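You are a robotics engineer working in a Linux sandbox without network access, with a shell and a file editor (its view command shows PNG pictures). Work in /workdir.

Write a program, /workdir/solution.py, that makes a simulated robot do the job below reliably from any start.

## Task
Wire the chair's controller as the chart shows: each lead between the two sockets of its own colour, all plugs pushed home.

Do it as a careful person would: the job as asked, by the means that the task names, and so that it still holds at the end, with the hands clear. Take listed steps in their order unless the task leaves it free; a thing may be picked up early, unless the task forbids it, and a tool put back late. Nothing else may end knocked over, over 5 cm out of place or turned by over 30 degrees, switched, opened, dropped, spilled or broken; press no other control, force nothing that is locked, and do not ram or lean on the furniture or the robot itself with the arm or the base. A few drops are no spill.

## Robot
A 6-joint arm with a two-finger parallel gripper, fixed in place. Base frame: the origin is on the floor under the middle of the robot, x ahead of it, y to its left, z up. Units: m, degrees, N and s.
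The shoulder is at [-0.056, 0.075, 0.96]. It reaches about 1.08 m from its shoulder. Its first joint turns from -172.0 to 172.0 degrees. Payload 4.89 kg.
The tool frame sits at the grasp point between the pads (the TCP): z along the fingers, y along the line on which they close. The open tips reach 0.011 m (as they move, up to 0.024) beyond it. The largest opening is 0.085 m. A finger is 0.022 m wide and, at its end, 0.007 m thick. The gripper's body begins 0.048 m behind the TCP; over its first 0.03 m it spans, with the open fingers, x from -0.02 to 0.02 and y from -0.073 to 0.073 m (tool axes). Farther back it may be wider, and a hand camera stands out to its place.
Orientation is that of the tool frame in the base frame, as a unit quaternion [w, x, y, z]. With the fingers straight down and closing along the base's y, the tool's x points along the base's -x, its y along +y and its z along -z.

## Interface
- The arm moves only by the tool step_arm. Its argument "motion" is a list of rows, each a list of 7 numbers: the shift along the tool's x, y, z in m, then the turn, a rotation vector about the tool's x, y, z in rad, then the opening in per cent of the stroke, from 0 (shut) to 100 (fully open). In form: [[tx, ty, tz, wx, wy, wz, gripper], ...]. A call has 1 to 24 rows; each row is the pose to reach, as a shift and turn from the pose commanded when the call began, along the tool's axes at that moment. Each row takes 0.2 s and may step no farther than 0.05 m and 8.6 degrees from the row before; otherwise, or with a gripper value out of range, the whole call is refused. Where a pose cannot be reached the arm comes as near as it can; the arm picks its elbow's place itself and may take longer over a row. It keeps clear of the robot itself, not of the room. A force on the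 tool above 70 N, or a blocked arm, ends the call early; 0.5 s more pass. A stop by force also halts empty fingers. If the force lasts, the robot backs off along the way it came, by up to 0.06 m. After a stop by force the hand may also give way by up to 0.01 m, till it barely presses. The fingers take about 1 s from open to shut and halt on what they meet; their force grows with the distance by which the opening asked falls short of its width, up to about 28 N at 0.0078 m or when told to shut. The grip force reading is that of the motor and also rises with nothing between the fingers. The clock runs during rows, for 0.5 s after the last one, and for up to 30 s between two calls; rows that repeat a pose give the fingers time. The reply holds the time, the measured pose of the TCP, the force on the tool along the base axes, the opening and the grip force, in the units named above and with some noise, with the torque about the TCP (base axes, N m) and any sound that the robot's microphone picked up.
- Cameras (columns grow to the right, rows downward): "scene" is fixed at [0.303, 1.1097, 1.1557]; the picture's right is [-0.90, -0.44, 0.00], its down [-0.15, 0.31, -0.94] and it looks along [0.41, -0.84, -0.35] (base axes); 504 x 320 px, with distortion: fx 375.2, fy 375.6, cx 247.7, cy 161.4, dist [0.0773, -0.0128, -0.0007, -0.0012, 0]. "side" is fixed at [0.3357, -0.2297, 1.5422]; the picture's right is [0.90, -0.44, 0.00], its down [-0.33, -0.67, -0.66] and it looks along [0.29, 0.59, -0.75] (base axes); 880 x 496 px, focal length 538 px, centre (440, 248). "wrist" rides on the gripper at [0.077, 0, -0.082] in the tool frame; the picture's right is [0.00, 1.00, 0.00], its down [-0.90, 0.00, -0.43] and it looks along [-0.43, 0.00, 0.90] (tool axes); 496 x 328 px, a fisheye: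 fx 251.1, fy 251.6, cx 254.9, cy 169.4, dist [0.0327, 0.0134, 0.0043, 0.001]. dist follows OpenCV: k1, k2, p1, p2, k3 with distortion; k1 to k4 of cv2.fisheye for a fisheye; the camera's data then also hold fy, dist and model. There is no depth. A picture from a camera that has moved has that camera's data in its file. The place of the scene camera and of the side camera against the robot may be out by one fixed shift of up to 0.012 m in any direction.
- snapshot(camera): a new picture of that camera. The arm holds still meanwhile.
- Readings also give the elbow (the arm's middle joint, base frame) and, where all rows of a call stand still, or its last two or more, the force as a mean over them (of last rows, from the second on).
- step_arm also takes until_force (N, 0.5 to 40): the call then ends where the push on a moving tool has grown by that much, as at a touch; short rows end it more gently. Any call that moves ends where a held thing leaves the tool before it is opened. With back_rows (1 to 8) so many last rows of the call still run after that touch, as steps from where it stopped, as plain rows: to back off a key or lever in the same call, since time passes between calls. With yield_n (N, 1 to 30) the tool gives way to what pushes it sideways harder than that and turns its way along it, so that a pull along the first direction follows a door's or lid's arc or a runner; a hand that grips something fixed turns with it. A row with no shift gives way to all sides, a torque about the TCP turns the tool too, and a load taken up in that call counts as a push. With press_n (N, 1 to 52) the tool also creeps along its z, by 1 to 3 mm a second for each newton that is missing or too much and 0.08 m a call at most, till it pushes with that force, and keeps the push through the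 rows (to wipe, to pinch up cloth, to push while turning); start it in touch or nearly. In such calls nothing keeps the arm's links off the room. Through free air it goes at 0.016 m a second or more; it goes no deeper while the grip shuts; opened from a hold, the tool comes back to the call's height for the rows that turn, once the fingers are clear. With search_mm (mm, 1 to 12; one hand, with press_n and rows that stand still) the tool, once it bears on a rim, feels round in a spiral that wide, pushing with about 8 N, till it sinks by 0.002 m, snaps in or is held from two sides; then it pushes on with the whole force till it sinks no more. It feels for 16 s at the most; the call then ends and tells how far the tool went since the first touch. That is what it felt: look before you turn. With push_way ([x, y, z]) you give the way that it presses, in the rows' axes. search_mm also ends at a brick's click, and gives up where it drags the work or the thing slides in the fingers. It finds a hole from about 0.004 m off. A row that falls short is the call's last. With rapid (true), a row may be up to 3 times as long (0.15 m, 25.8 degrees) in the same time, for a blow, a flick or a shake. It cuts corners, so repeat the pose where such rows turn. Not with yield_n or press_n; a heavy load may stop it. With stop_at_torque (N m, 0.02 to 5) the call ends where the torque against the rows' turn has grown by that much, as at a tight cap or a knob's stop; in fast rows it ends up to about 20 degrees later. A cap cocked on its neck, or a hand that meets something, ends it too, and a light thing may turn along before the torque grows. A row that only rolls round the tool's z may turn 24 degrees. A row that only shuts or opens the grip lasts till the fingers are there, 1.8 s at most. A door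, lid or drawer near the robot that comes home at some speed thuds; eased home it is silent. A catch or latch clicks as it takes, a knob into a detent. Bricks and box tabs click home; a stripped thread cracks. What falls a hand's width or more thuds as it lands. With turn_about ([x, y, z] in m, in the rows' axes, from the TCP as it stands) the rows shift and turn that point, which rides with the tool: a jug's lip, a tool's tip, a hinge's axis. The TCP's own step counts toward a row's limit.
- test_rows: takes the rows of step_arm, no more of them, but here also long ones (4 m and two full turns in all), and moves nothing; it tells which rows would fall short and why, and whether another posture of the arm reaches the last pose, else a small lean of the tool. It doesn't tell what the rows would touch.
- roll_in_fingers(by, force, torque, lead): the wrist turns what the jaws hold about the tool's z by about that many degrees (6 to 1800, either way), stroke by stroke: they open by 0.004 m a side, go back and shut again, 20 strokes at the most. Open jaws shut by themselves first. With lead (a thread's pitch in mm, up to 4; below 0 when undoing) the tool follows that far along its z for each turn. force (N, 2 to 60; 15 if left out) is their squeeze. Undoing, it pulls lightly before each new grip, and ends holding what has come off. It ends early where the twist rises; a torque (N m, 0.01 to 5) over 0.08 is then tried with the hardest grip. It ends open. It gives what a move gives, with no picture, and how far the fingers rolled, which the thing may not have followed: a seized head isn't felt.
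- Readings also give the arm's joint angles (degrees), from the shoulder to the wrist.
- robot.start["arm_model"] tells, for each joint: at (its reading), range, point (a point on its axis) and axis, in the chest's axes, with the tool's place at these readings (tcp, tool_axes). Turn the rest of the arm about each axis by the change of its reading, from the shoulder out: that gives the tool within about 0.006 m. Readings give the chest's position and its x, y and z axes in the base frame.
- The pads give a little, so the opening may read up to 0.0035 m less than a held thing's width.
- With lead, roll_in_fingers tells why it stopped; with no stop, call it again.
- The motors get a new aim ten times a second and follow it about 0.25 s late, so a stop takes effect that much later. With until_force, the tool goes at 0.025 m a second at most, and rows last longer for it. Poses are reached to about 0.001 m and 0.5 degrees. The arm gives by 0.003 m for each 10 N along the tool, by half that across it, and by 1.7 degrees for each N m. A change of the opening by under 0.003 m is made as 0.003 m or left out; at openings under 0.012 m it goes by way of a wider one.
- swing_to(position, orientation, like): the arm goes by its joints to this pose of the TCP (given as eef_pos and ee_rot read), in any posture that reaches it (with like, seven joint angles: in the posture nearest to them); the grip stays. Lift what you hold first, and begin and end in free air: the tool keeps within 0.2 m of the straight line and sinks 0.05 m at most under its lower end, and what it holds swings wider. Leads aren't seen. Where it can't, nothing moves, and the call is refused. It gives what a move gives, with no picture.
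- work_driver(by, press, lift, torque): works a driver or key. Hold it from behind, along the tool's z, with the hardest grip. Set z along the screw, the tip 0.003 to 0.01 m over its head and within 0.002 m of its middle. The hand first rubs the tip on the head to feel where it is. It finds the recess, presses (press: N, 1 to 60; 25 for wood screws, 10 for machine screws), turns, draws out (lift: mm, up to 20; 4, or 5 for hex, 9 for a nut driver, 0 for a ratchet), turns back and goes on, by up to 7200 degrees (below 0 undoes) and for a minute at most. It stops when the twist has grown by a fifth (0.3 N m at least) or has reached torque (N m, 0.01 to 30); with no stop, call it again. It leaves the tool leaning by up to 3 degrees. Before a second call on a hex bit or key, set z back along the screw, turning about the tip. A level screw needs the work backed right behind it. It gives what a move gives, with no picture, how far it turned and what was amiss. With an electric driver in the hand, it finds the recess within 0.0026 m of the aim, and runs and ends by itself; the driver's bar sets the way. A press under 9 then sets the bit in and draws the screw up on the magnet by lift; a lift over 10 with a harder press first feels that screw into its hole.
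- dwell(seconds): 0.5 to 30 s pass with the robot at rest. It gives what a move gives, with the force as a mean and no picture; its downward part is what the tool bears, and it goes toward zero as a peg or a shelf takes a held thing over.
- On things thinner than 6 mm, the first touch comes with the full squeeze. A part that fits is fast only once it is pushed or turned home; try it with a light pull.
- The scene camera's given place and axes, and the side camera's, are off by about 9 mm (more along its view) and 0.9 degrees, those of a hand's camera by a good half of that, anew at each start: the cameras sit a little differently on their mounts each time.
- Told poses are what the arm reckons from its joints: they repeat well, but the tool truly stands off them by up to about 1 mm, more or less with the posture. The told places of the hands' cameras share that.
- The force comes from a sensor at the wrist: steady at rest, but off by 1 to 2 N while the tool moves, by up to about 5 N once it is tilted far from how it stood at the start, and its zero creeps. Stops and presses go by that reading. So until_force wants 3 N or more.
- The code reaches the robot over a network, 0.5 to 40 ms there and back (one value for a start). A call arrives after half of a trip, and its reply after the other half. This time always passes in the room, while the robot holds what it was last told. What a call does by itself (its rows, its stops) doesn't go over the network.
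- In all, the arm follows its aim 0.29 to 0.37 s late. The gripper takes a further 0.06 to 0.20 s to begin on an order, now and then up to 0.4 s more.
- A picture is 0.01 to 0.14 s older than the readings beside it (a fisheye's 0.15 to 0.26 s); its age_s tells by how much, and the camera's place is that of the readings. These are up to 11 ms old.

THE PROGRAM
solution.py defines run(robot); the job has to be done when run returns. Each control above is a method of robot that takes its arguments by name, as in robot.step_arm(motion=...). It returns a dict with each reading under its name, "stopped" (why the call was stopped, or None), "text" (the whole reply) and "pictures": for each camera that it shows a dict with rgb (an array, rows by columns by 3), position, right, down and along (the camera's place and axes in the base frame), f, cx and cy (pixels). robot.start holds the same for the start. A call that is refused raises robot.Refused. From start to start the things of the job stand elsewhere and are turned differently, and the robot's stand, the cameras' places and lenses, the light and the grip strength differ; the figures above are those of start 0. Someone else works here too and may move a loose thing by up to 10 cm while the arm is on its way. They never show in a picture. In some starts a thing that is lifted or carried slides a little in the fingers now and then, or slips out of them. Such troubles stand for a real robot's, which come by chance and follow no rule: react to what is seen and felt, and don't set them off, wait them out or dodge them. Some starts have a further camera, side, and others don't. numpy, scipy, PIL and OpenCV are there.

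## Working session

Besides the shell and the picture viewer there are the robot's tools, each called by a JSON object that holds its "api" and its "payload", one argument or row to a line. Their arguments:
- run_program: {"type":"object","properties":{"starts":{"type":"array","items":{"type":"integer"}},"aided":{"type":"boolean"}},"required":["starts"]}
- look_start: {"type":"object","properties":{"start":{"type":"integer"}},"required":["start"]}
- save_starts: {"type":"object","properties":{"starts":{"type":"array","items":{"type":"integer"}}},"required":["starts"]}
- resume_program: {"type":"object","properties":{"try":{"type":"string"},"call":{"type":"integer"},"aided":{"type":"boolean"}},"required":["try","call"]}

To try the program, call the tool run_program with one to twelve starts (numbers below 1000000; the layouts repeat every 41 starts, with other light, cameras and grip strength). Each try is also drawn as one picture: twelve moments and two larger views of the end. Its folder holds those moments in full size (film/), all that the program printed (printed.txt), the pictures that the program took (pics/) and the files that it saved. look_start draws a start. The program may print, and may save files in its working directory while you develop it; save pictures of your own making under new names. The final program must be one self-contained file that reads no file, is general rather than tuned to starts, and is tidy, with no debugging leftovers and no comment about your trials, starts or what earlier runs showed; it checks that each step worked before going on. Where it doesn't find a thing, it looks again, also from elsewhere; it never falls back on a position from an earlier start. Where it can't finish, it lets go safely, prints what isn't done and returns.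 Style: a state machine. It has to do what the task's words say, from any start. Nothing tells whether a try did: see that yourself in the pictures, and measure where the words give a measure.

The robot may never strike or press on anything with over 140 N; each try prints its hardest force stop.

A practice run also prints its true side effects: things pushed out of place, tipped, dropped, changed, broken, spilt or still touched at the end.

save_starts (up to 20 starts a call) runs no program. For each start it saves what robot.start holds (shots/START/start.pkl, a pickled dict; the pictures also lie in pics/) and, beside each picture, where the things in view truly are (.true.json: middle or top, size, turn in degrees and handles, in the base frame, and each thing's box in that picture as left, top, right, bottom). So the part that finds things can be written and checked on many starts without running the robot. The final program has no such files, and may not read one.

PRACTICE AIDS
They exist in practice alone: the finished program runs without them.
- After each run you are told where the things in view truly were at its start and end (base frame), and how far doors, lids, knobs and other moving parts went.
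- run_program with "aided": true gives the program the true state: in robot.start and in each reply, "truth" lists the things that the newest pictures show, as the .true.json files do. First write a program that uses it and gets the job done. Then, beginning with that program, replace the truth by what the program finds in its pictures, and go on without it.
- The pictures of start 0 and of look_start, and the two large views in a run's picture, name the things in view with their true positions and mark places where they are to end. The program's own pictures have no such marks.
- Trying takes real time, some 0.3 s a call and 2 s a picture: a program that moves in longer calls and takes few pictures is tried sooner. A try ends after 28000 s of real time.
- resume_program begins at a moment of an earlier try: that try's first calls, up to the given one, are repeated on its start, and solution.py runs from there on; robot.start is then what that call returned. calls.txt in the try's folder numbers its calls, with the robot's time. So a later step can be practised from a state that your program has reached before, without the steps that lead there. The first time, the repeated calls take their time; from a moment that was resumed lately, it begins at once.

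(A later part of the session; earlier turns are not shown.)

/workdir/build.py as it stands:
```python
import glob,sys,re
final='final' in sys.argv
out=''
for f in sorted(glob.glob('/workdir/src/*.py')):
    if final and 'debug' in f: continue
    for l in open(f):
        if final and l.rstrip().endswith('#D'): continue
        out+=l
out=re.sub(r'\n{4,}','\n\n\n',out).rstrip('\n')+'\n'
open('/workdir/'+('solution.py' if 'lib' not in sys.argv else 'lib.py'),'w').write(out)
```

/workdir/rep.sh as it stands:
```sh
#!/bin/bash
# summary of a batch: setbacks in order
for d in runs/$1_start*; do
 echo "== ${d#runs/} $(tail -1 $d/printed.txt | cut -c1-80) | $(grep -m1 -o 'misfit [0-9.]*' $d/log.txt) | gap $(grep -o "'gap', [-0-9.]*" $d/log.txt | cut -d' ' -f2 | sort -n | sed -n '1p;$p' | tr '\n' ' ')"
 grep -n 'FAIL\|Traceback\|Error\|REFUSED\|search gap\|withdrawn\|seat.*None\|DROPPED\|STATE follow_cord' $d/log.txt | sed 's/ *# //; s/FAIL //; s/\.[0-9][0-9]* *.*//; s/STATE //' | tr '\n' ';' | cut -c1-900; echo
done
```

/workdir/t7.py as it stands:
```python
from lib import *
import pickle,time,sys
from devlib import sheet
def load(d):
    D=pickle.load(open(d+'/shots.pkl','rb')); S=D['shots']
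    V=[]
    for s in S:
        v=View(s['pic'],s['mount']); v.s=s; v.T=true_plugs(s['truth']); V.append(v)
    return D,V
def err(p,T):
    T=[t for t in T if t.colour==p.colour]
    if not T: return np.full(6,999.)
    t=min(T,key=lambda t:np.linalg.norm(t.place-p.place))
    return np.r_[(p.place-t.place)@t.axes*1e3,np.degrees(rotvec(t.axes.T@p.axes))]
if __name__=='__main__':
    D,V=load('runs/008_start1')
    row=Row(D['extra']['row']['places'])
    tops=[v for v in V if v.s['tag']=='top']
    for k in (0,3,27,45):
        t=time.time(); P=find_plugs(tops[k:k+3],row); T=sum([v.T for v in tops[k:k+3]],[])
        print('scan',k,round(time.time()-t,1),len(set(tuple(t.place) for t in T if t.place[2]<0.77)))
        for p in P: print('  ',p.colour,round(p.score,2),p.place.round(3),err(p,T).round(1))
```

View /workdir/runs/026_start138/film.png

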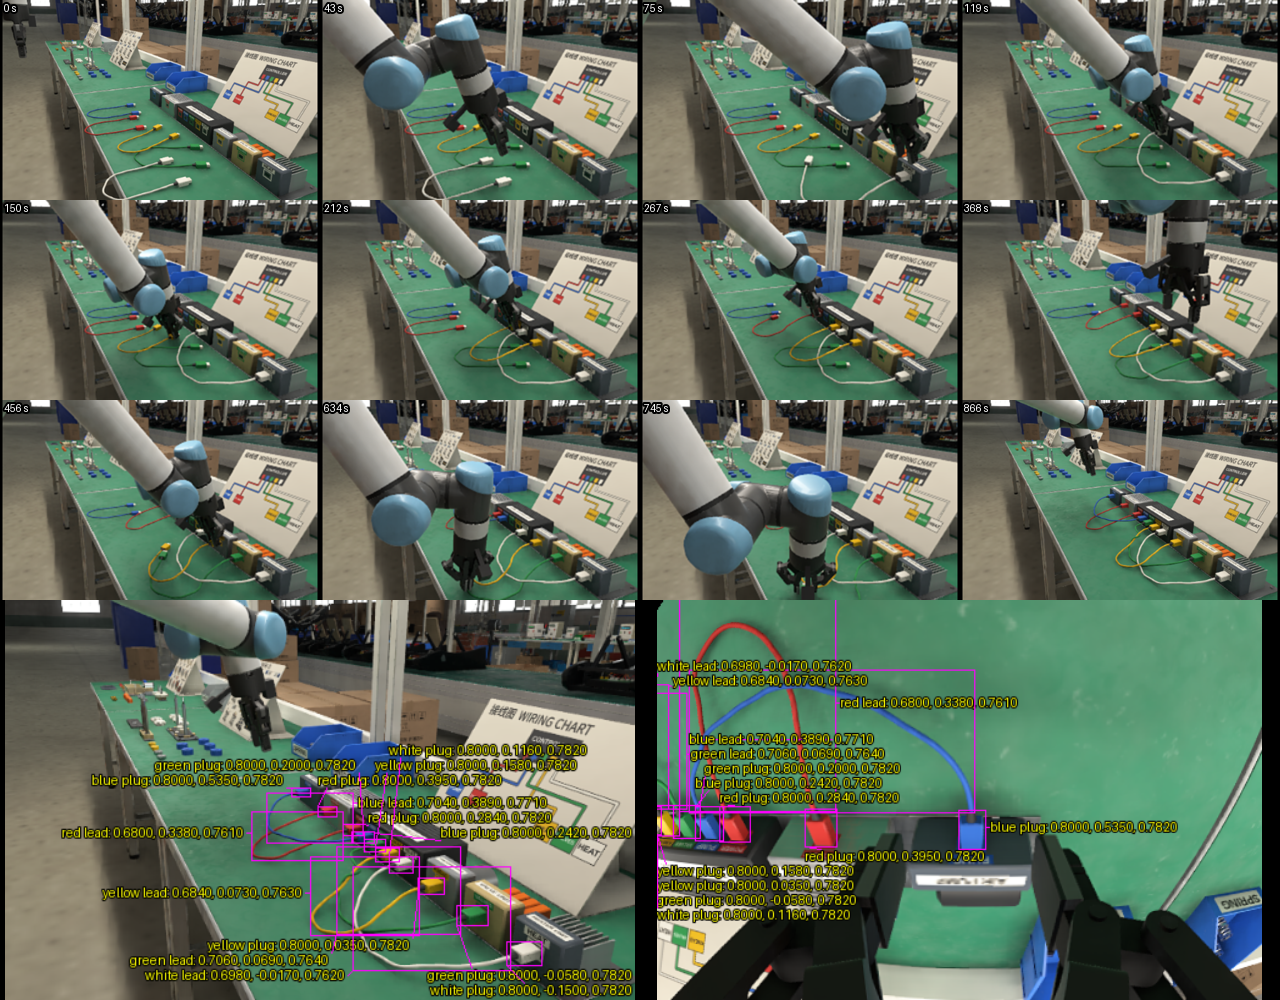

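```bash
cd /workdir && grep -v '^ *move\|^move' runs/026_start138/log.txt | head -5; grep -n '#\|STATE' runs/026_start138/log.txt | awk -F: '$1>440' | cut -c1-220 | grep -v 'STATE \(scan\|choose\|release\|carry\|align\|insert\|push\|take\)' | head -150
```

```text
STATE survey 0.
    mv 1 t 2.7 [0.5699, 0.2802, 0.9701] err [-0.1  0.2  0.1] [ 0.  -0.   0.3] F [-0.9 -1.2  1.3] w 0.085  
    look 0 survey call 2
STATE measure 2.7
    mv 3 t 5.4 [0.7397, 0.5027, 0.8572] err [ 1.1 -0.9 -0.1] [ 0.1  0.3 -0.3] F [-1.  -1.7  1.1] w 0.085  
443:STATE inspect 363.9
446:  # seat green (0.95, 'gap', -0.5, 0.2, 'err [ 0.6 -0.   0.2][ 0.2 -0.8  0. ]')
457:  # found 3 of 3 []
459:  # option green [0.7661 0.0894 0.7467] -8 0. {'cant': 0, 'along': -0.013, 'lean': 20, 'yaw': 0, 'roll': 0, 'low': 0.04, 'high': 1.89} err [ 1.1  0.5 -0.3][ 0.  -0.3  0.8]
460:  # option blue [0.6886 0.445  0.7466] -7 1.5 {'cant': 0, 'along': -0.005, 'lean': 20, 'yaw': 0, 'roll': 0, 'low': 0.0, 'high': 0.0} err [ 1.7 -0.8 -0.4][-1. -0. -0.]
461:  # option blue [0.7014 0.5492 0.7466] -6 1.77 {'cant': 0, 'along': -0.005, 'lean': 20, 'yaw': 0, 'roll': 0, 'low': 0.0, 'high': 0.0} err [ 1.4  0.4 -0.4][0.3 0.1 1.2]
462:  # chosen green ('[0.7661 0.0894 0.7467]', -8) to [0.8111 0.1999 0.7819]
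463:STATE approach 374.1
467:  # hover (0.79, '[0.7662 0.0897 0.7468]', 'roll', 0, 'err [ 1.1  0.9 -0.2][ 0.  -1.4  0.4]')
468:  # grasp (np.float64(5.1), {'cant': 0, 'along': -0.013, 'lean': 20, 'yaw': 0, 'roll': 0, 'low': 0.01, 'high': 1.71})
469:STATE pull_out 379.
470:STATE hoist 379.
471:  # pull 1.2883 {'k': 13, 'lean': 10, 'back': 0, 'z': 0.002, 'cords': 0.0, 'between': 0.0}
472:  # way out [-0.0584  0.0226  0.      0.    ]
476:  # short [-0.2534 -0.3066  0.9793]
489:  # FAIL hoist green
500:  # found 3 of 3 [('green', 0.51)]
502:  # option green [0.6921 0.1433 0.7467] 38 0.7 {'cant': 0, 'along': -0.005, 'lean': 20, 'yaw': 0, 'roll': 0, 'low': 0.0, 'high': 2.94} err [ 1.1 -0.4 -0.3][-0.2 -0.5 -0.5]
503:  # option blue [0.6883 0.4451 0.7466] -8 1.5 {'cant': 0, 'along': -0.005, 'lean': 20, 'yaw': 0, 'roll': 0, 'low': 0.0, 'high': 0.0} err [ 1.4 -0.7 -0.4][-0.3 -0.3 -0.6]
504:  # option blue [0.7011 0.5491 0.7467] -6 1.77 {'cant': 0, 'along': -0.005, 'lean': 20, 'yaw': 0, 'roll': 0, 'low': 0.0, 'high': 0.0} err [ 1.1  0.3 -0.3][ 0.1 -0.2  1. ]
505:  # chosen green ('[0.6921 0.1433 0.7467]', 38) to [0.8111 0.1999 0.7819]
506:STATE approach 412.2
510:  # hover (0.66, '[0.6915 0.1432 0.7467]', 'roll', 0, 'err [ 0.5 -0.1 -0.3][-0.2 -0.9 -0.1]')
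511:  # grasp (np.float64(4.5), {'cant': 0, 'along': -0.005, 'lean': 20, 'yaw': 0, 'roll': 0, 'low': 0.0, 'high': 2.58})
512:STATE pull_out 416.8
513:STATE hoist 416.8
514:  # pull 1.4007 {'k': 13, 'lean': 10, 'back': 0, 'z': 0.002, 'cords': 0.0, 'between': 0.012}
515:  # way out [-0.0369 -0.0666  0.      0.    ]
519:  # short [-0.7914 -0.0776  1.0793]
532:  # FAIL hoist green
534:STATE check_all 440.2
538:  # seat white (0.85, 'gap', -0.8, -0.3, 'err [0.6 0.1 0.2][-0.1  1.2 -0.5]')
541:  # seat green (0.93, 'gap', -0.6, 0.2, 'err [ 0.6 -0.   0.2][0.1 0.2 0. ]')
544:  # seat yellow (0.9, 'gap', 2.6, 0.4, 'err [ 0.8 -0.3 -0.8][ 0.  -0.7 -0.8]')
545:  # FAIL check_all yellow
546:STATE inspect 446.9
549:  # seat yellow (0.9, 'gap', 2.6, 0.7, 'err [ 0.9 -0.5 -0.8][ 0.  -0.7 -0.5]')
550:  # FAIL inspect yellow
551:STATE regrip 448.2
555:  # short [-0.2046 -0.4727 -0.1612]
559:  # push gap -0.5993 False [-5.7  0.5  2.2]
561:  # push gap -0.8977 False [-3.4 -0.7  0.4]
565:STATE inspect 461.8
568:  # seat yellow (0.84, 'gap', -0.5, 0.0, 'err [ 0.9 -0.3  0.2][-0.  -1.  -0.2]')
579:  # found 3 of 3 []
581:  # option green [0.6448 0.087  0.7466] 49 1.4 {'cant': 0, 'along': -0.005, 'lean': 20, 'yaw': 0, 'roll': 0, 'low': 2.36, 'high': 1.17} err [-0.9 -0.4 -0.4][ 0.  -0.7  0.3]
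582:  # option blue [0.689  0.4463 0.7466] -7 1.63 {'cant': 0, 'along': -0.005, 'lean': 20, 'yaw': 0, 'roll': 0, 'low': 0.0, 'high': 0.01} err [ 1.9  0.5 -0.4][-0.  -0.1 -0. ]
583:  # option blue [0.7014 0.5493 0.7466] -6 1.77 {'cant': 0, 'along': -0.005, 'lean': 20, 'yaw': 0, 'roll': 0, 'low': 0.0, 'high': 0.0} err [ 1.3  0.5 -0.4][ 0.7 -0.1  0.8]
584:  # chosen green ('[0.6448 0.087  0.7466]', 49) to [0.8111 0.1999 0.7819]
585:STATE approach 472.4
589:  # hover (0.96, '[0.6446 0.0885 0.7467]', 'roll', 0, 'err [ 0.1  0.7 -0.3][-0.4 -1.4 -0.1]')
590:  # grasp (np.float64(4.8), {'cant': 0, 'along': -0.005, 'lean': 20, 'yaw': 0, 'roll': 0, 'low': 2.14, 'high': 1.16})
591:STATE pull_out 477.2
592:STATE hoist 477.2
593:  # pull 0.9753 {'k': 5, 'lean': 10, 'back': 0, 'z': 0.004, 'cords': 0.0, 'between': 0.0}
594:  # way out [-0.0495 -0.007   0.      0.    ]
598:  # short [-0.5663  0.0378  0.9793]
611:  # FAIL hoist green
622:  # found 3 of 3 []
624:  # option green [0.6033 0.083  0.7465] 56 2.1 {'cant': 0, 'along': -0.005, 'lean': 20, 'yaw': 0, 'roll': 0, 'low': 1.53, 'high': 2.15} err [-0.1 -1.6 -0.5][0.3 0.2 1.8]
625:  # option blue [0.6883 0.4455 0.7467] -8 1.5 {'cant': 0, 'along': -0.005, 'lean': 20, 'yaw': 0, 'roll': 0, 'low': 0.0, 'high': 0.0} err [ 1.4 -0.3 -0.3][-0.3 -0.3 -0.5]
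626:  # option blue [0.7013 0.5494 0.7466] -6 1.78 {'cant': 0, 'along': -0.005, 'lean': 20, 'yaw': 0, 'roll': 0, 'low': 0.0, 'high': 0.0} err [ 1.3  0.6 -0.4][ 0.3 -0.   1.3]
627:  # chosen blue ('[0.6883 0.4455 0.7467]', -8) to [0.8112 0.242  0.7819]
628:STATE approach 509.9
632:  # hover (0.97, '[0.6885 0.4459 0.7468]', 'roll', 0, 'err [ 1.5  0.1 -0.2][-0.5 -0.8 -0.2]')
633:  # grasp (np.float64(0.0), {'cant': 0, 'along': -0.005, 'lean': 20, 'yaw': 0, 'roll': 0, 'low': 0.0, 'high': 0.0})
638:  # short [-0.0563 -0.1649 -0.1986]
647:  # in hand 0.9208 [0.091  0.466  0.1235] [-0.0424  0.0315 -0.0321] err [1.3 0.1 0.3][-0.5 -1.  -0.3]
651:  # probe gap 9.1123 False
652:STATE withdraw 538.5
655:  # withdrawn 17.1541
658:  # in hand 0.9085 [0.0818 0.4245 0.1695] [-0.0003  0.0902  0.0587] err [ 1.   0.5 -0.3][-0.  -1.   0.2]
662:  # probe gap 1.9543 False
665:  # push gap -0.0973 True [-28.   -2.8   3.7]
670:STATE inspect 549.4
673:  # seat blue (0.77, 'gap', -0.4, 0.1, 'err [ 1.5  0.3 -0. ][ 0.2 -0.8 -0.1]')
684:  # found 2 of 2 []
686:  # option green [0.603  0.0833 0.7466] 55 2.1 {'cant': 0, 'along': -0.005, 'lean': 20, 'yaw': 0, 'roll': 0, 'low': 1.4, 'high': 2.13} err [ 0.  -1.2 -0.4][0.2 0.2 0.9]
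687:  # option blue [0.7062 0.5445 0.7466] 61 -1.5 {'cant': 0, 'along': -0.005, 'lean': 20, 'yaw': 0, 'roll': 0, 'low': 0.0, 'high': 0.0} err [ 1.  -0.8 -0.4][-0.3 -0.3 -0.8]
688:  # chosen blue ('[0.7062 0.5445 0.7466]', 61) to [0.812  0.5352 0.7819]
689:STATE approach 560.4
693:  # hover (0.98, '[0.7052 0.544  0.7468]', 'roll', 0, 'err [ 0.1 -0.2 -0.2][-0.1 -0.7  0.2]')
694:  # grasp (np.float64(0.0), {'cant': 0, 'along': -0.005, 'lean': 20, 'yaw': 0, 'roll': 0, 'low': 0.0, 'high': 0.0})
699:  # short [-0.2393 -0.9213  0.1199]
711:  # in hand 0.8777 [0.4152 0.2332 0.5302] [0.0389 0.3358 0.0895] err [0.8 0.5 0.6][ 0.2 -0.8 -0.1]
715:  # probe gap 10.6848 False
716:STATE withdraw 587.1
719:  # withdrawn 16.9862
722:  # in hand 0.8963 [0.1842 0.5366 0.2189] [-0.0321 -0.38    0.078 ] err [ 1.3 -0.1  0.5][ 0.  -0.3 -0.1]
726:  # probe gap 10.5598 False
729:  # search gap 5.6267 False
733:  # push gap 0.862 True [-2.  -1.7  1.3]
735:  # push gap 0.9252 True [-2.1 -1.2  2.6]
739:STATE inspect 608.6
742:  # seat blue (0.79, 'gap', 0.9, 0.1, 'err [ 1.2  0.5 -0. ][ 0.  -0.8 -0.1]')
753:  # found 1 of 1 []
755:  # option green [0.6025 0.0836 0.7466] 54 2.1 {'cant': 0, 'along': -0.005, 'lean': 20, 'yaw': 0, 'roll': 0, 'low': 1.24, 'high': 2.0} err [ 0.  -0.6 -0.4][0.  0.1 0.4]
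756:  # chosen green ('[0.6025 0.0836 0.7466]', 54) to [0.8111 0.1999 0.7819]
757:STATE approach 618.8
761:  # hover (0.88, '[0.603  0.0837 0.7464]', 'roll', 1, 'err [ 0.4 -0.9 -0.6][ 0.9 -0.5  0.3]')
762:  # grasp (np.float64(4.8), {'cant': 0, 'along': -0.005, 'lean': 20, 'yaw': 0, 'roll': 0, 'low': 1.28, 'high': 1.9})
763:STATE pull_out 622.9
764:STATE hoist 622.9
765:  # pull 13.4895 {'k': 21, 'lean': 10, 'back': 0, 'z': 0.002, 'cords': 2.7, 'between': 0.0}
766:  # way out [ -0.0072  -0.0421   0.     -35.    ]
770:  # short [-0.0999  0.0988  1.0793]
783:  # FAIL hoist green
794:  # found 1 of 1 [('green', 0.48)]
796:  # option green [0.59   0.0442 0.7467] 61 2.8 {'cant': 0, 'along': -0.005, 'lean': 20, 'yaw': 0, 'roll': 0, 'low': 0.0, 'high': 2.38} err [ 0.2  0.  -0.3][ 0.1  0.2 -0.8]
797:  # chosen green ('[0.59   0.0442 0.7467]', 61) to [0.8111 0.1999 0.7819]
798:STATE approach 656.9
802:  # hover (0.55, '[0.5903 0.0442 0.7469]', 'roll', 0, 'err [ 0.3 -0.1 -0.1][-0.2 -0.7 -0.3]')
803:  # grasp (np.float64(4.5), {'cant': 0, 'along': -0.005, 'lean': 20, 'yaw': 0, 'roll': 0, 'low': 0.0, 'high': 2.08})
804:STATE pull_out 661.7
805:STATE hoist 661.7
806:  # pull 0.8099 {'k': 11, 'lean': 10, 'back': 0, 'z': 0.002, 'cords': 0.0, 'between': 0.0}
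807:  # way out [ 0.0188 -0.0572  0.     -0.    ]
811:  # short [0.1808 0.0859 0.8793]
824:  # FAIL hoist green
835:  # found 1 of 1 []
837:  # option green [ 0.5763 -0.0011  0.7466] 84 3.5 {'cant': 0, 'along': -0.005, 'lean': 20, 'yaw': 0, 'roll': 0, 'low': 1.94, 'high': 2.51} err [-0.  -0.4 -0.4][ 0.8 -0.1 -0.1]
838:  # chosen green ('[ 0.5763 -0.0011  0.7466]', 84) to [0.8111 0.1999 0.7819]
839:STATE approach 695.6
843:  # hover (0.57, '[ 0.5761 -0.0019  0.7467]', 'roll', 0, 'err [-0.9 -0.2 -0.3][ 0.1 -0.2 -0.4]')
844:  # grasp (np.float64(4.8), {'cant': 0, 'along': -0.005, 'lean': 20, 'yaw': 0, 'roll': 0, 'low': 1.92, 'high': 1.61})
845:STATE pull_out 700.6
846:STATE hoist 700.6
847:  # pull 0.3986 {'k': 11, 'lean': 10, 'back': 0, 'z': 0.002, 'cords': 0.0, 'between': 0.0}
848:  # way out [ -0.0147  -0.0551   0.     -35.    ]
852:  # short [ 0.5618 -0.1596  0.9793]
865:  # FAIL hoist green
876:  # found 1 of 1 []
878:  # option green [ 0.5775 -0.06    0.7467] 65 1.2 {'cant': 0, 'along': -0.005, 'lean': 20, 'yaw': 0, 'roll': 0, 'low': 0.0, 'high': 0.0} err [-0.2  0.4 -0.3][-0.  -0.  -1.4]
879:  # chosen green ('[ 0.5775 -0.06    0.7467]', 65) to [0.8111 0.1999 0.7819]
880:STATE approach 733.4
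884:  # hover (0.78, '[ 0.5778 -0.0604  0.7468]', 'roll', 0, 'err [-0.5  0.  -0.2][-0.2 -0.4 -0.3]')
885:  # grasp (np.float64(2.76), {'cant': 0, 'along': -0.005, 'lean': 20, 'yaw': 0, 'roll': 0, 'low': 0.0, 'high': 0.23})
890:  # short [0.2819 0.5788 0.1811]
902:  # in hand 0.9678 [0.3391 0.5787 0.4816] [ 0.0254 -0.0593  0.0628] err [0.3 0.8 0.5][ 0. -0. -0.]
906:  # probe gap 1.7244 True
909:  # push gap 0.3652 True [-26.7  -3.7   6.7]
914:STATE inspect 777.
917:  # seat green (0.82, 'gap', -0.4, -0.3, 'err [1.3 0.3 0. ][ 0.2 -1.  -0.5]')
919:STATE check_all 778.3
922:  # seat white (0.86, 'gap', -0.9, -0.3, 'err [0.7 0.1 0.2][-0.1  0.8  0.5]')
925:  # seat green (0.94, 'gap', -0.4, -0.0, 'err [0.5 0.1 0.2][-0.1 -0.4  0.8]')
928:  # seat yellow (0.86, 'gap', -0.1, 0.6, 'err [ 0.5 -0.3  0.2][-0.1 -0.  -0.6]')
931:  # seat white (0.88, 'gap', 0.3, 0.4, 'err [ 0.3 -0.5  0.1][-0.   1.3 -0.8]')
934:  # seat yellow None
937:  # seat yellow None
```

```bash
cd /workdir && sed -n '919,1100p' runs/026_start138/log.txt | cut -c1-200 | grep -v '    mv'; cat t20.py; cat src/y_debug.py
```

```text
STATE check_all 778.3
    look 159 seat call 534
  # seat white (0.86, 'gap', -0.9, -0.3, 'err [0.7 0.1 0.2][-0.1  0.8  0.5]')
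    look 160 seat call 536
  # seat green (0.94, 'gap', -0.4, -0.0, 'err [0.5 0.1 0.2][-0.1 -0.4  0.8]')
    look 161 seat call 538
  # seat yellow (0.86, 'gap', -0.1, 0.6, 'err [ 0.5 -0.3  0.2][-0.1 -0.  -0.6]')
    look 162 seat call 540
  # seat white (0.88, 'gap', 0.3, 0.4, 'err [ 0.3 -0.5  0.1][-0.   1.3 -0.8]')
    look 163 seat call 542
  # seat yellow None
    look 164 seat call 544
  # seat yellow None
    look 165 seat call 546
  # seat yellow None
    look 166 seat call 548
  # seat green (0.83, 'gap', 0.6, -0.1, 'err [ 0.4  0.2 -0. ][ 0.  -1.1 -0.3]')
    look 167 seat call 550
  # seat blue (0.74, 'gap', 0.3, -0.6, 'err [ 0.7  0.5 -0. ][-0.1 -0.6  0.2]')
    look 168 seat call 552
  # seat red (0.77, 'gap', 0.1, 0.0, 'err [ 1.1  0.4 -0.1][ 0.1 -0.1 -0.2]')
    look 169 seat call 554
  # seat red (0.9, 'gap', 0.8, 0.0, 'err [ 0.8  0.5 -0. ][-0.2  0.1 -0.1]')
    look 170 seat call 556
  # seat blue (0.78, 'gap', 1.3, -0.1, 'err [ 0.8  0.4 -0. ][-0.  -0.9 -0.3]')
STATE scan 799.8
    look 171 top call 559
    look 172 top call 561
    look 173 top call 563
    look 174 top call 565
  # found 1 of 1 []
STATE choose 808.7
  # option yellow [0.685  0.2038 0.7465] 83 0. {'cant': 0, 'along': -0.005, 'lean': 20, 'yaw': 0, 'roll': 0, 'low': 0.17, 'high': 0.46} err [ 1.1 -1.9 -1.4][-1.  -1.9 -1.1]
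  # chosen yellow ('[0.685  0.2038 0.7465]', 83) to [0.811  0.1578 0.7819]
STATE approach 808.7
    look 175 hover call 568
  # hover (0.92, '[0.6838 0.2036 0.7467]', 'roll', -1, 'err [ 0.7 -0.8 -1.3][-1.   0.1 -0.2]')
  # grasp (np.float64(0.78), {'cant': 0, 'along': -0.005, 'lean': 20, 'yaw': 0, 'roll': 0, 'low': 0.17, 'high': 0.04})
STATE take 814.3
  # short [-0.8458 -0.0947  0.3419]
    look 176 grip call 573
STATE carry 822.
STATE align 837.1
    look 177 held call 584
  # in hand 0.9445 [0.2453 0.7076 0.5143] [-0.0699 -1.9769  0.2766] err [ 0.9 -0.1  0.3][-0.  -0.   0.1]
STATE insert 838.6
  # probe gap 2.1096 False
STATE push 840.1
  # push gap -0.2088 True [-28.8  -1.5   6.4]
STATE release 841.4
STATE inspect 846.4
    look 178 seat call 592
  # seat yellow (0.66, 'gap', 0.2, 0.6, 'err [ 0.6 -0.4 -0. ][-0.  -0.  -0.6]')
STATE scan 847.7
STATE check_all 847.7
    look 179 seat call 594
  # seat white (0.87, 'gap', -0.6, -0.6, 'err [0.4 0.  0.2][0.  1.1 0.2]')
    look 180 seat call 596
  # seat green (0.95, 'gap', -0.2, -0.4, 'err [0.2 0.1 0.1][-0.1 -0.2  0.4]')
    look 181 seat call 598
  # seat yellow (0.86, 'gap', 0.1, 0.4, 'err [ 0.3 -0.5  0.2][ 0.1  0.8 -0.8]')
    look 182 seat call 600
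  # seat white (0.88, 'gap', 0.3, 0.6, 'err [ 0.3 -0.6  0.1][-0.   1.3 -0.6]')
    look 183 seat call 602
  # seat yellow (0.71, 'gap', 0.3, 0.8, 'err [ 0.5 -0.3 -0.1][-0.1  0.1 -0.4]')
    look 184 seat call 604
  # seat green (0.82, 'gap', 0.1, -1.1, 'err [ 0.8  0.4 -0. ][ 0.1  0.1 -0.3]')
    look 185 seat call 606
  # seat blue (0.75, 'gap', 0.1, -0.3, 'err [ 0.9  0.5 -0.1][ 0.1 -0.7  0.5]')
    look 186 seat call 608
  # seat red (0.79, 'gap', 0.3, -0.4, 'err [ 0.9  0.3 -0.1][-0.1  0.1 -0.6]')
    look 187 seat call 610
  # seat red (0.88, 'gap', 0.4, 0.2, 'err [ 1.2  0.4 -0. ][ 0.  -0.1  0. ]')
    look 188 seat call 612
  # seat blue (0.79, 'gap', 0.3, 0.1, 'err [ 1.8  0.7 -0. ][-0.2 -0.6 -0.1]')
STATE finish 863.9
real time 578
# t20.py DIR look look ... : sheet of whole pictures
from t7 import *
D=pickle.load(open(sys.argv[1]+'/shots.pkl','rb')); S=D['shots']
ims=[]
for k in sys.argv[2:]:
    im=np.array(S[int(k)]['pic']['rgb']).copy(); cv2.putText(im,'%s %s'%(k,S[int(k)]['tag']),(3,14),0,0.5,(255,255,0),1); ims.append(im)
sheet(ims,'tmp/a.png',3,scale=1)


import pickle, time
SHOTS = []
LOG = []
T0 = time.time()
SKIP = ('time_s', 'eef_pos', 'ee_rot', 'contact_force', 'moment', 'gripper_width', 'finger_force', 'joint angles', 'elbow', 'chest position', 'chest axes', 'mean force')
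CALLS = [0]
ECHO = [False]
def fmt(x):
    if isinstance(x, (np.ndarray, float, np.floating)) and np.asarray(x).dtype.kind == 'f':
        return np.array2string(np.round(x, 4), max_line_width=300, suppress_small=True)
    return str(x)
def log(*a):
    LOG.append(' '.join(fmt(x) for x in a))
    if ECHO[0]: print(LOG[-1])
def log_move(arm, pose, options):
    L = arm.reply; CALLS[0] += 1
    extra = [l for l in L['text'].split('\n') if l.split(':')[0] not in SKIP and not l.startswith('joints allow')]
    log('    mv', CALLS[0], 't', L['time_s'], L['eef_pos'], 'err', np.round((arm.place - pose[0]) * 1e3, 1), np.round(np.degrees(rotvec(arm.axes @ pose[1].T)), 1), 'F', np.round(arm.force, 1), 'w', L['gripper_width'], options or '', extra or '')
TRUTH = [None]
def caller():
    import sys
    n = sys._getframe(2).f_code.co_name
    return dict(overview='top', approach='hover', align='held', look_at='seat').get(n, n)
def peek(arm, tag):
    if PEEK: log_look(arm, arm.robot.snapshot(camera='wrist'), tag)
PEEK = True
def log_look(arm, reply, tag):
    CALLS[0] += 1
    TRUTH[0] = (reply.get('truth') or []) + ((TRUTH[0] or []) if tag == 'top' and SHOTS and SHOTS[-1]['tag'] == 'top' else [])
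    SHOTS.append(dict(pic=reply['pictures']['wrist'], truth=reply.get('truth'), tag=tag, place=arm.place, axes=arm.axes, mount=arm.mount.copy(), width=arm.width, call=CALLS[0]))
    log('    look', len(SHOTS) - 1, tag, 'call', CALLS[0])
EXTRA = {}
def dump():
    pickle.dump(dict(shots=SHOTS, extra=EXTRA), open('shots.pkl', 'wb'))
    log('real time', round(time.time() - T0))
    open('log.txt', 'w').write('\n'.join(LOG) + '\n')
def dbg(*a):
    log('  #', *a)

def true_plugs(truth):
    return [Plug(t['name'].split()[0], np.array(t['centre']), turn('z', t['yaw'] + 90) @ turn('y', 90 - t['tilt'])) for t in truth or [] if 'plug' in t['name']]
def truth_err(plug):
    T = [p for p in true_plugs(TRUTH[0]) if p.colour == plug.colour]
    if not T: return ''
    t = min(T, key=lambda p: np.linalg.norm(p.place - plug.place))
    return 'err ' + fmt(np.round((plug.place - t.place) @ t.axes * 1e3, 1)) + fmt(np.round(np.degrees(rotvec(t.axes.T @ plug.axes)), 1))
```

```bash
cd /workdir && cat stress.py && python3 build.py lib && cat lib.py stress.py > solution.py
```

```text
class Messy(Job):
    drops = [(80, 20), (0, 150), (-85, -100), (80, -10)]
    def carry(self):
        if not self.drops or self.socket.tries:
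            return super().carry()
        arm = self.arm
        roll, yaw = self.drops[0]; self.drops = self.drops[1:]
        here = self.held.place
        there = self.row.point(self.row.along(here), 0.15, 0.085 if roll else 0.03)
        arm.shift(0.10 * UP)
        R = turn('z', yaw) @ turn('x', roll) @ hand(0, 0 if abs(yaw) > 60 else 20)
        arm.move(there + 0.03 * UP, R, until_force=9); arm.move(there, R, until_force=8)
        arm.grip(0.05)
        if roll:
            arm.shift(-0.05 * R[:, 2] + 0.01 * UP)
        arm.shift(0.06 * UP); arm.move(arm.place, hand(0, 10))
        dbg('DROPPED', self.plug.colour, roll, yaw)
        return self.retry()
Job = Messy
```

{"api": "run_program", "payload": {
  "starts": [141,142,164,165,166,179],
  "aided": true
}}

```text
start 141: the program ran to its end; ended at 1655 s after 1106 calls; force stops 0; side effects: none; picture: runs/027_start141/film.png
truly, at the start (base frame, m): red lead middle [0.595, 0.319, 0.743]; red plug middle [0.709, 0.247, 0.747], turned -98.0 degrees; red plug middle [0.723, 0.35, 0.747], turned -98.0 degrees; blue lead middle [0.637, 0.592, 0.743]; blue plug middle [0.738, 0.507, 0.747], turned -107.0 degrees; blue plug middle [0.769, 0.606, 0.747], turned -107.0 degrees; yellow lead middle [0.582, 0.229, 0.745]; yellow plug middle [0.687, 0.304, 0.747], turned -83.0 degrees; yellow plug middle [0.717, 0.196, 0.747], turned -80.0 degrees; green lead middle [0.569, 0.092, 0.746]; green plug middle [0.618, 0.225, 0.747], turned -38.0 degrees; green plug middle [0.673, 0.146, 0.748], turned -32.0 degrees; white lead middle [0.573, 0.049, 0.743]; white plug middle [0.705, 0.068, 0.747], turned -104.0 degrees; white plug middle [0.677, -0.031, 0.747], turned -105.0 degrees
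truly, at the end (base frame, m): red lead middle [0.686, 0.374, 0.763]; red plug middle [0.8, 0.334, 0.782], turned -90.0 degrees; red plug middle [0.8, 0.445, 0.782], turned -90.0 degrees; blue lead middle [0.704, 0.439, 0.771]; blue plug middle [0.8, 0.293, 0.782], turned -90.0 degrees; blue plug middle [0.8, 0.585, 0.782], turned -90.0 degrees; yellow lead middle [0.684, 0.167, 0.763]; yellow plug middle [0.8, 0.208, 0.782], turned -90.0 degrees; yellow plug middle [0.799, 0.086, 0.782], turned -93.0 degrees; green lead middle [0.726, 0.108, 0.78]; green plug middle [0.8, 0.25, 0.782], turned 90.0 degrees; green plug middle [0.8, -0.008, 0.782], turned 90.0 degrees; white lead middle [0.698, 0.034, 0.764]; white plug middle [0.8, 0.166, 0.782], turned -90.0 degrees; white plug middle [0.8, -0.1, 0.782], turned -90.0 degrees; limit switch middle [1.006, 0.752, 0.753], turned -90.0 degrees
All leads are wired.
33 1655

start 142: the program ran to its end; ended at 865 s after 611 calls; force stops 0; side effects: none; picture: runs/027_start142/film.png
truly, at the start (base frame, m): red lead middle [0.679, 0.468, 0.743]; red plug middle [0.805, 0.426, 0.747], turned -85.0 degrees; red plug middle [0.797, 0.529, 0.747], turned -85.0 degrees; blue lead middle [0.526, 0.506, 0.74]; blue plug middle [0.656, 0.478, 0.747], turned -80.0 degrees; blue plug middle [0.636, 0.58, 0.747], turned -80.0 degrees; yellow lead middle [0.632, 0.298, 0.743]; yellow plug middle [0.755, 0.347, 0.747], turned -92.0 degrees; yellow plug middle [0.752, 0.243, 0.747], turned -92.0 degrees; green lead middle [0.691, 0.137, 0.743]; green plug middle [0.814, 0.187, 0.747], turned -91.0 degrees; green plug middle [0.812, 0.083, 0.747], turned -91.0 degrees; white lead middle [0.591,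 0.021, 0.744]; white plug middle [0.691, 0.108, 0.747], turned -71.0 degrees; white plug middle [0.723, 0.012, 0.747], turned -71.0 degrees
truly, at the end (base frame, m): red lead middle [0.729, 0.44, 0.762]; red plug middle [0.849, 0.385, 0.782], turned -93.0 degrees; red plug middle [0.85, 0.495, 0.783], turned -90.0 degrees; blue lead middle [0.753, 0.489, 0.771]; blue plug middle [0.85, 0.343, 0.782], turned -90.0 degrees; blue plug middle [0.85, 0.635, 0.782], turned -89.0 degrees; yellow lead middle [0.732, 0.203, 0.76]; yellow plug middle [0.85, 0.259, 0.782], turned -90.0 degrees; yellow plug middle [0.85, 0.136, 0.782], turned -90.0 degrees; green lead middle [0.746, 0.173, 0.763]; green plug middle [0.85, 0.3, 0.782], turned -90.0 degrees; green plug middle [0.85, 0.043, 0.782], turned -90.0 degrees; white lead middle [0.747, 0.084, 0.767]; white plug middle [0.85, 0.216, 0.782], turned -90.0 degrees; white plug middle [0.85, -0.05, 0.782], turned -90.0 degrees; limit switch middle [1.056, 0.802, 0.753], turned -90.0 degrees
All leads are wired.
8 865

start 164: the program ran to its end; ended at 882 s after 588 calls; force stops 0; side effects: none; picture: runs/027_start164/film.png
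truly, at the start (base frame, m): red lead middle [0.615, 0.517, 0.743]; red plug middle [0.73, 0.45, 0.747], turned -97.0 degrees; red plug middle [0.743, 0.553, 0.747], turned -97.0 degrees; blue lead middle [0.519, 0.631, 0.743]; blue plug middle [0.646, 0.595, 0.747], turned -83.0 degrees; blue plug middle [0.633, 0.698, 0.747], turned -83.0 degrees; yellow lead middle [0.648, 0.329, 0.743]; yellow plug middle [0.771, 0.377, 0.747], turned -92.0 degrees; yellow plug middle [0.768, 0.273, 0.747], turned -92.0 degrees; green lead middle [0.587, 0.201, 0.743]; green plug middle [0.706, 0.258, 0.747], turned -88.0 degrees; green plug middle [0.711, 0.154, 0.747], turned -88.0 degrees; white lead middle [0.548, 0.052, 0.743]; white plug middle [0.681, 0.059, 0.747], turned -110.0 degrees; white plug middle [0.645, -0.039, 0.747], turned -110.0 degrees
truly, at the end (base frame, m): red lead middle [0.68, 0.487, 0.761]; red plug middle [0.8, 0.434, 0.782], turned -90.0 degrees; red plug middle [0.8, 0.545, 0.782], turned -90.0 degrees; blue lead middle [0.704, 0.539, 0.771]; blue plug middle [0.8, 0.392, 0.782], turned -90.0 degrees; blue plug middle [0.8, 0.685, 0.782], turned -90.0 degrees; yellow lead middle [0.698, 0.244, 0.766]; yellow plug middle [0.8, 0.308, 0.782], turned 90.0 degrees; yellow plug middle [0.8, 0.185, 0.782], turned 90.0 degrees; green lead middle [0.696, 0.224, 0.767]; green plug middle [0.8, 0.35, 0.782], turned -90.0 degrees; green plug middle [0.8, 0.092, 0.782], turned -90.0 degrees; white lead middle [0.697, 0.136, 0.77]; white plug middle [0.8, 0.266, 0.782], turned -90.0 degrees; white plug middle [0.8, 0.0, 0.782], turned -90.0 degrees
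All leads are wired.
9 882

start 165: the program ran to its end; ended at 780 s after 500 calls; force stops 0; side effects: none; picture: runs/027_start165/film.png
truly, at the start (base frame, m): red lead middle [0.615, 0.57, 0.743]; red plug middle [0.717, 0.486, 0.747], turned -106.0 degrees; red plug middle [0.748, 0.585, 0.747], turned -108.0 degrees; blue lead middle [0.562, 0.644, 0.745]; blue plug middle [0.69, 0.632, 0.747], turned -69.0 degrees; blue plug middle [0.664, 0.735, 0.747], turned -70.0 degrees; yellow lead middle [0.575, 0.357, 0.743]; yellow plug middle [0.68, 0.437, 0.747], turned -76.0 degrees; yellow plug middle [0.706, 0.336, 0.747], turned -76.0 degrees; green lead middle [0.559, 0.193, 0.743]; green plug middle [0.672, 0.263, 0.747], turned -82.0 degrees; green plug middle [0.687, 0.16, 0.747], turned -82.0 degrees; white lead middle [0.547, 0.007, 0.743]; white plug middle [0.672, 0.05, 0.747], turned -94.0 degrees; white plug middle [0.665, -0.054, 0.747], turned -94.0 degrees
truly, at the end (base frame, m): red lead middle [0.68, 0.491, 0.761]; red plug middle [0.8, 0.434, 0.782], turned -90.0 degrees; red plug middle [0.8, 0.545, 0.782], turned -90.0 degrees; blue lead middle [0.704, 0.539, 0.771]; blue plug middle [0.8, 0.392, 0.782], turned -90.0 degrees; blue plug middle [0.8, 0.685, 0.782], turned -90.0 degrees; yellow lead middle [0.681, 0.244, 0.763]; yellow plug middle [0.8, 0.308, 0.782], turned -90.0 degrees; yellow plug middle [0.8, 0.185, 0.782], turned -90.0 degrees; green lead middle [0.697, 0.22, 0.764]; green plug middle [0.8, 0.092, 0.782], turned 90.0 degrees; green plug middle [0.8, 0.35, 0.782], turned 90.0 degrees; white lead middle [0.698, 0.134, 0.764]; white plug middle [0.8, 0.266, 0.782], turned -90.0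 degrees; white plug middle [0.8, 0.0, 0.782], turned -90.0 degrees
All leads are wired.
6 780

start 166: the program ran to its end; ended at 1083 s after 693 calls; force stops 0; side effects: none; picture: runs/027_start166/film.png
truly, at the start (base frame, m): red lead middle [0.503, 0.479, 0.743]; red plug middle [0.635, 0.465, 0.747], turned -73.0 degrees; red plug middle [0.604, 0.565, 0.747], turned -73.0 degrees; blue lead middle [0.489, 0.657, 0.743]; blue plug middle [0.615, 0.616, 0.747], turned -85.0 degrees; blue plug middle [0.606, 0.72, 0.747], turned -85.0 degrees; yellow lead middle [0.562, 0.32, 0.745]; yellow plug middle [0.669, 0.38, 0.747], turned -92.0 degrees; yellow plug middle [0.697, 0.278, 0.747], turned -88.0 degrees; green lead middle [0.57, 0.311, 0.743]; green plug middle [0.704, 0.322, 0.747], turned -110.0 degrees; green plug middle [0.666, 0.223, 0.747], turned -103.0 degrees; white lead middle [0.603, -0.038, 0.743]; white plug middle [0.725, 0.015, 0.747], turned -90.0 degrees; white plug middle [0.725, -0.089, 0.747], turned -90.0 degrees
truly, at the end (base frame, m): red lead middle [0.63, 0.492, 0.761]; red plug middle [0.75, 0.434, 0.782], turned -90.0 degrees; red plug middle [0.75, 0.545, 0.782], turned -90.0 degrees; blue lead middle [0.654, 0.539, 0.771]; blue plug middle [0.75, 0.392, 0.782], turned -90.0 degrees; blue plug middle [0.75, 0.685, 0.782], turned -90.0 degrees; yellow lead middle [0.631, 0.245, 0.762]; yellow plug middle [0.75, 0.308, 0.782], turned -90.0 degrees; yellow plug middle [0.75, 0.185, 0.782], turned -90.0 degrees; green lead middle [0.648, 0.222, 0.76]; green plug middle [0.75, 0.35, 0.782], turned -90.0 degrees; green plug middle [0.75, 0.092, 0.782], turned -91.0 degrees; white lead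 middle [0.648, 0.134, 0.764]; white plug middle [0.75, 0.266, 0.782], turned -89.0 degrees; white plug middle [0.75, 0.0, 0.782], turned -90.0 degrees; limit switch middle [0.956, 0.852, 0.753], turned -90.0 degrees
All leads are wired.
13 1083

start 179: the program ran to its end; ended at 879 s after 595 calls; force stops 0; side effects: none; picture: runs/027_start179/film.png
truly, at the start (base frame, m): red lead middle [0.536, 0.362, 0.743]; red plug middle [0.653, 0.299, 0.747], turned -95.0 degrees; red plug middle [0.662, 0.403, 0.747], turned -95.0 degrees; blue lead middle [0.572, 0.512, 0.743]; blue plug middle [0.687, 0.446, 0.747], turned -97.0 degrees; blue plug middle [0.7, 0.549, 0.747], turned -97.0 degrees; yellow lead middle [0.609, 0.192, 0.745]; yellow plug middle [0.713, 0.277, 0.747], turned -66.0 degrees; yellow plug middle [0.736, 0.187, 0.747], turned -73.0 degrees; green lead middle [0.632, 0.092, 0.743]; green plug middle [0.762, 0.089, 0.747], turned -115.0 degrees; green plug middle [0.723, -0.005, 0.747], turned -112.0 degrees; white lead middle [0.515, 0.003, 0.743]; white plug middle [0.638, 0.054, 0.747], turned -88.0 degrees; white plug middle [0.635, -0.051, 0.747], turned -92.0 degrees
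truly, at the end (base frame, m): red lead middle [0.68, 0.338, 0.761]; red plug middle [0.8, 0.284, 0.782], turned -90.0 degrees; red plug middle [0.8, 0.395, 0.782], turned -90.0 degrees; blue lead middle [0.704, 0.389, 0.771]; blue plug middle [0.8, 0.243, 0.782], turned -90.0 degrees; blue plug middle [0.8, 0.535, 0.782], turned -90.0 degrees; yellow lead middle [0.729, 0.088, 0.767]; yellow plug middle [0.8, 0.159, 0.782], turned -90.0 degrees; yellow plug middle [0.8, 0.035, 0.782], turned -90.0 degrees; green lead middle [0.697, 0.072, 0.761]; green plug middle [0.8, 0.2, 0.782], turned -90.0 degrees; green plug middle [0.8, -0.058, 0.782], turned -90.0 degrees; white lead middle [0.718, -0.031, 0.766]; white plug middle [0.8, 0.116, 0.782], turned -88.0 degrees; white plug middle [0.8, -0.15, 0.782], turned -91.0 degrees; limit switch middle [1.093, 0.659, 0.753], turned -92.0 degrees
All leads are wired.
7 878
```

```bash
cd /workdir && ./rep.sh 027; cat t12.py; python3 t12.py runs/027_start142 red | tail -30; python3 t12.py runs/027_start141 yellow | tail -30
```

```text
== 027_start141 33 1655 | misfit 0.1143 | gap -1.0 2.2 
69:DROPPED red 80 20;70:carry red;172:DROPPED red 0 150;173:carry red;221:hoist red;278:withdrawn 16;288:search gap 5;343:DROPPED white -85 -100;344:carry white;386:DROPPED green 80 -10;387:carry green;489:hoist yellow;515:hover yellow;541:hover yellow;594:withdrawn 16;800:hover white;823:hover white;846:follow_cord 758;894:hoist white;937:hoist white;1033:hoist green;1106:hover green;1126:hover green;1146:follow_cord 1050;1194:hoist green;1233:hoist green;1242:seat green None;1252:check_all yellow;1295:hoist green;1304:seat green None;1314:check_all yellow;1319:inspect yellow;1377:hoist green;1386:seat green None;1399:check_all green;1404:inspect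 green;1462:hoist green;1503:hoist green;1512:seat green None;1525:check_all green;1530:inspect green;1582:hoist green;1591:seat green None;1659:hoist green;1668:seat green None;1681:check_all green;1686:inspect green;1750:hoist green;

== 027_start142 8 865 | misfit 0.1611 | gap -0.9 0.5 
69:DROPPED yellow 80 20;70:carry yellow;174:DROPPED yellow 0 150;175:carry yellow;281:DROPPED blue -85 -100;282:carry blue;324:DROPPED red 80 -10;325:carry red;373:withdrawn 16;547:withdrawn 17;557:search gap 5;667:hoist white;763:hoist blue;787:seat blue None;796:seat blue None;836:hoist blue;860:seat blue None;869:seat blue None;913:withdrawn 16;973:hoist blue;

== 027_start164 9 882 | misfit 0.1384 | gap -0.7 1.4 
69:DROPPED yellow 80 20;70:carry yellow;176:DROPPED yellow 0 150;177:carry yellow;222:roll_over yellow;268:roll_over yellow;309:hoist yellow;366:withdrawn 17;427:DROPPED red -85 -100;428:carry red;470:DROPPED red 80 -10;471:carry red;629:withdrawn 16;692:hoist green;737:hoist green;

== 027_start165 6 780 | misfit 0.095 | gap -0.8 0.5 
69:DROPPED yellow 80 20;70:carry yellow;115:DROPPED green 0 150;116:carry green;161:DROPPED green -85 -100;162:carry green;323:DROPPED white 80 -10;324:carry white;749:hoist yellow;790:hoist yellow;

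== 027_start166 13 1083 | misfit 0.1343 | gap -1.7 -0.0 
69:DROPPED green 80 20;70:carry green;115:DROPPED green 0 150;116:carry green;160:DROPPED yellow -85 -100;161:carry yellow;205:DROPPED yellow 80 -10;206:carry yellow;419:take red;455:take red;502:hoist red;549:hoist red;596:hoist red;647:withdrawn 17;875:hoist white;971:hoist yellow;1017:withdrawn 17;1027:search gap 4;1081:hoist yellow;1126:withdrawn 17;1136:search gap 4;1182:check_all blue;

== 027_start179 7 878 | misfit 0.096 | gap -1.2 0.5 
69:DROPPED white 80 20;70:carry white;115:DROPPED yellow 0 150;116:carry yellow;160:DROPPED green -85 -100;161:carry green;265:DROPPED white 80 -10;266:carry white;311:roll_over white;320:seat green None;323:seat yellow None;326:seat white None;329:seat yellow None;332:seat green None;335:seat blue None;338:seat red None;341:seat red None;344:seat blue None;471:withdrawn 16;481:search gap 6;550:withdrawn 17;560:search gap 4;620:withdrawn 16;630:search gap 4;795:withdrawn 17;857:hoist green;951:hoist green;

from t7 import *
D=pickle.load(open(sys.argv[1]+'/shots.pkl','rb')); S=D['shots']
col=sys.argv[2]; last={}
for k,s in enumerate(S):
    T=[t for t in s['truth'] or [] if t['name']==col+' plug']
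    cur=sorted((tuple(np.round(t['centre'],3).tolist()),round(t['yaw']),round(t['tilt'])) for t in T)
    new=[c for c in cur if c not in last]
    for c in new: last[c]=1; print(k,s['tag'],s['call'],c)
0 survey 2 ((0.797, 0.529, 0.747), -85, 90)
0 survey 2 ((0.805, 0.426, 0.747), -85, 90)
49 grip 174 ((0.805, 0.426, 0.747), -86, 90)
50 top 183 ((0.798, 0.529, 0.747), -86, 90)
50 top 183 ((0.808, 0.445, 0.747), -86, 90)
56 held 201 ((0.808, 0.445, 0.747), -85, 90)
56 held 201 ((0.833, 0.495, 0.782), -90, 90)
57 nosnap 204 ((0.809, 0.445, 0.747), -84, 90)
57 nosnap 204 ((0.841, 0.495, 0.782), -90, 90)
58 held 206 ((0.809, 0.445, 0.747), -83, 90)
58 held 206 ((0.833, 0.495, 0.781), -90, 90)
59 seat 214 ((0.809, 0.444, 0.747), -82, 90)
59 seat 214 ((0.85, 0.496, 0.782), -90, 90)
65 grip 231 ((0.809, 0.445, 0.747), -82, 90)
66 held 235 ((0.834, 0.385, 0.782), -90, 90)
67 seat 243 ((0.85, 0.385, 0.782), -90, 90)
119 seat 427 ((0.849, 0.385, 0.782), -93, 90)
119 seat 427 ((0.85, 0.496, 0.783), -90, 88)
136 seat 473 ((0.85, 0.495, 0.783), -90, 88)
35 cord 113 ((0.717, 0.196, 0.747), -81, 90)
36 hoist 116 ((0.685, 0.314, 0.75), -80, 69)
37 hoist 118 ((0.671, 0.326, 0.748), -81, 81)
38 hoist 121 ((0.666, 0.329, 0.747), -85, 89)
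39 top 126 ((0.67, 0.331, 0.747), -74, 89)
45 held 151 ((0.67, 0.331, 0.747), -75, 89)
56 top 193 ((0.67, 0.331, 0.747), -75, 88)
62 top 216 ((0.67, 0.332, 0.747), -74, 89)
62 top 216 ((0.717, 0.196, 0.747), -82, 90)
68 held 234 ((0.673, 0.331, 0.747), -60, 89)
68 held 234 ((0.783, 0.085, 0.782), -90, 90)
69 seat 242 ((0.672, 0.331, 0.747), -59, 89)
69 seat 242 ((0.8, 0.085, 0.782), -90, 90)
75 cord 259 ((0.672, 0.332, 0.747), -57, 89)
76 hoist 262 ((0.645, 0.317, 0.775), -55, 42)
77 hoist 264 ((0.628, 0.302, 0.775), -54, 42)
78 hoist 267 ((0.627, 0.301, 0.751), -49, 90)
79 top 272 ((0.626, 0.305, 0.75), -50, 92)
94 grip 310 ((0.627, 0.304, 0.749), -52, 92)
95 held 318 ((0.783, 0.207, 0.781), -91, 90)
96 nosnap 321 ((0.79, 0.208, 0.781), -90, 91)
97 held 323 ((0.784, 0.208, 0.782), -90, 91)
98 seat 331 ((0.8, 0.208, 0.782), -90, 90)
218 hoist 694 ((0.8, 0.209, 0.782), -90, 90)
227 hoist 721 ((0.8, 0.209, 0.782), -91, 90)
228 seat 729 ((0.799, 0.21, 0.782), -95, 90)
228 seat 729 ((0.8, 0.086, 0.782), -91, 90)
241 seat 767 ((0.799, 0.086, 0.782), -93, 90)
241 seat 767 ((0.799, 0.21, 0.782), -97, 90)
295 seat 942 ((0.799, 0.086, 0.782), -94, 90)
```

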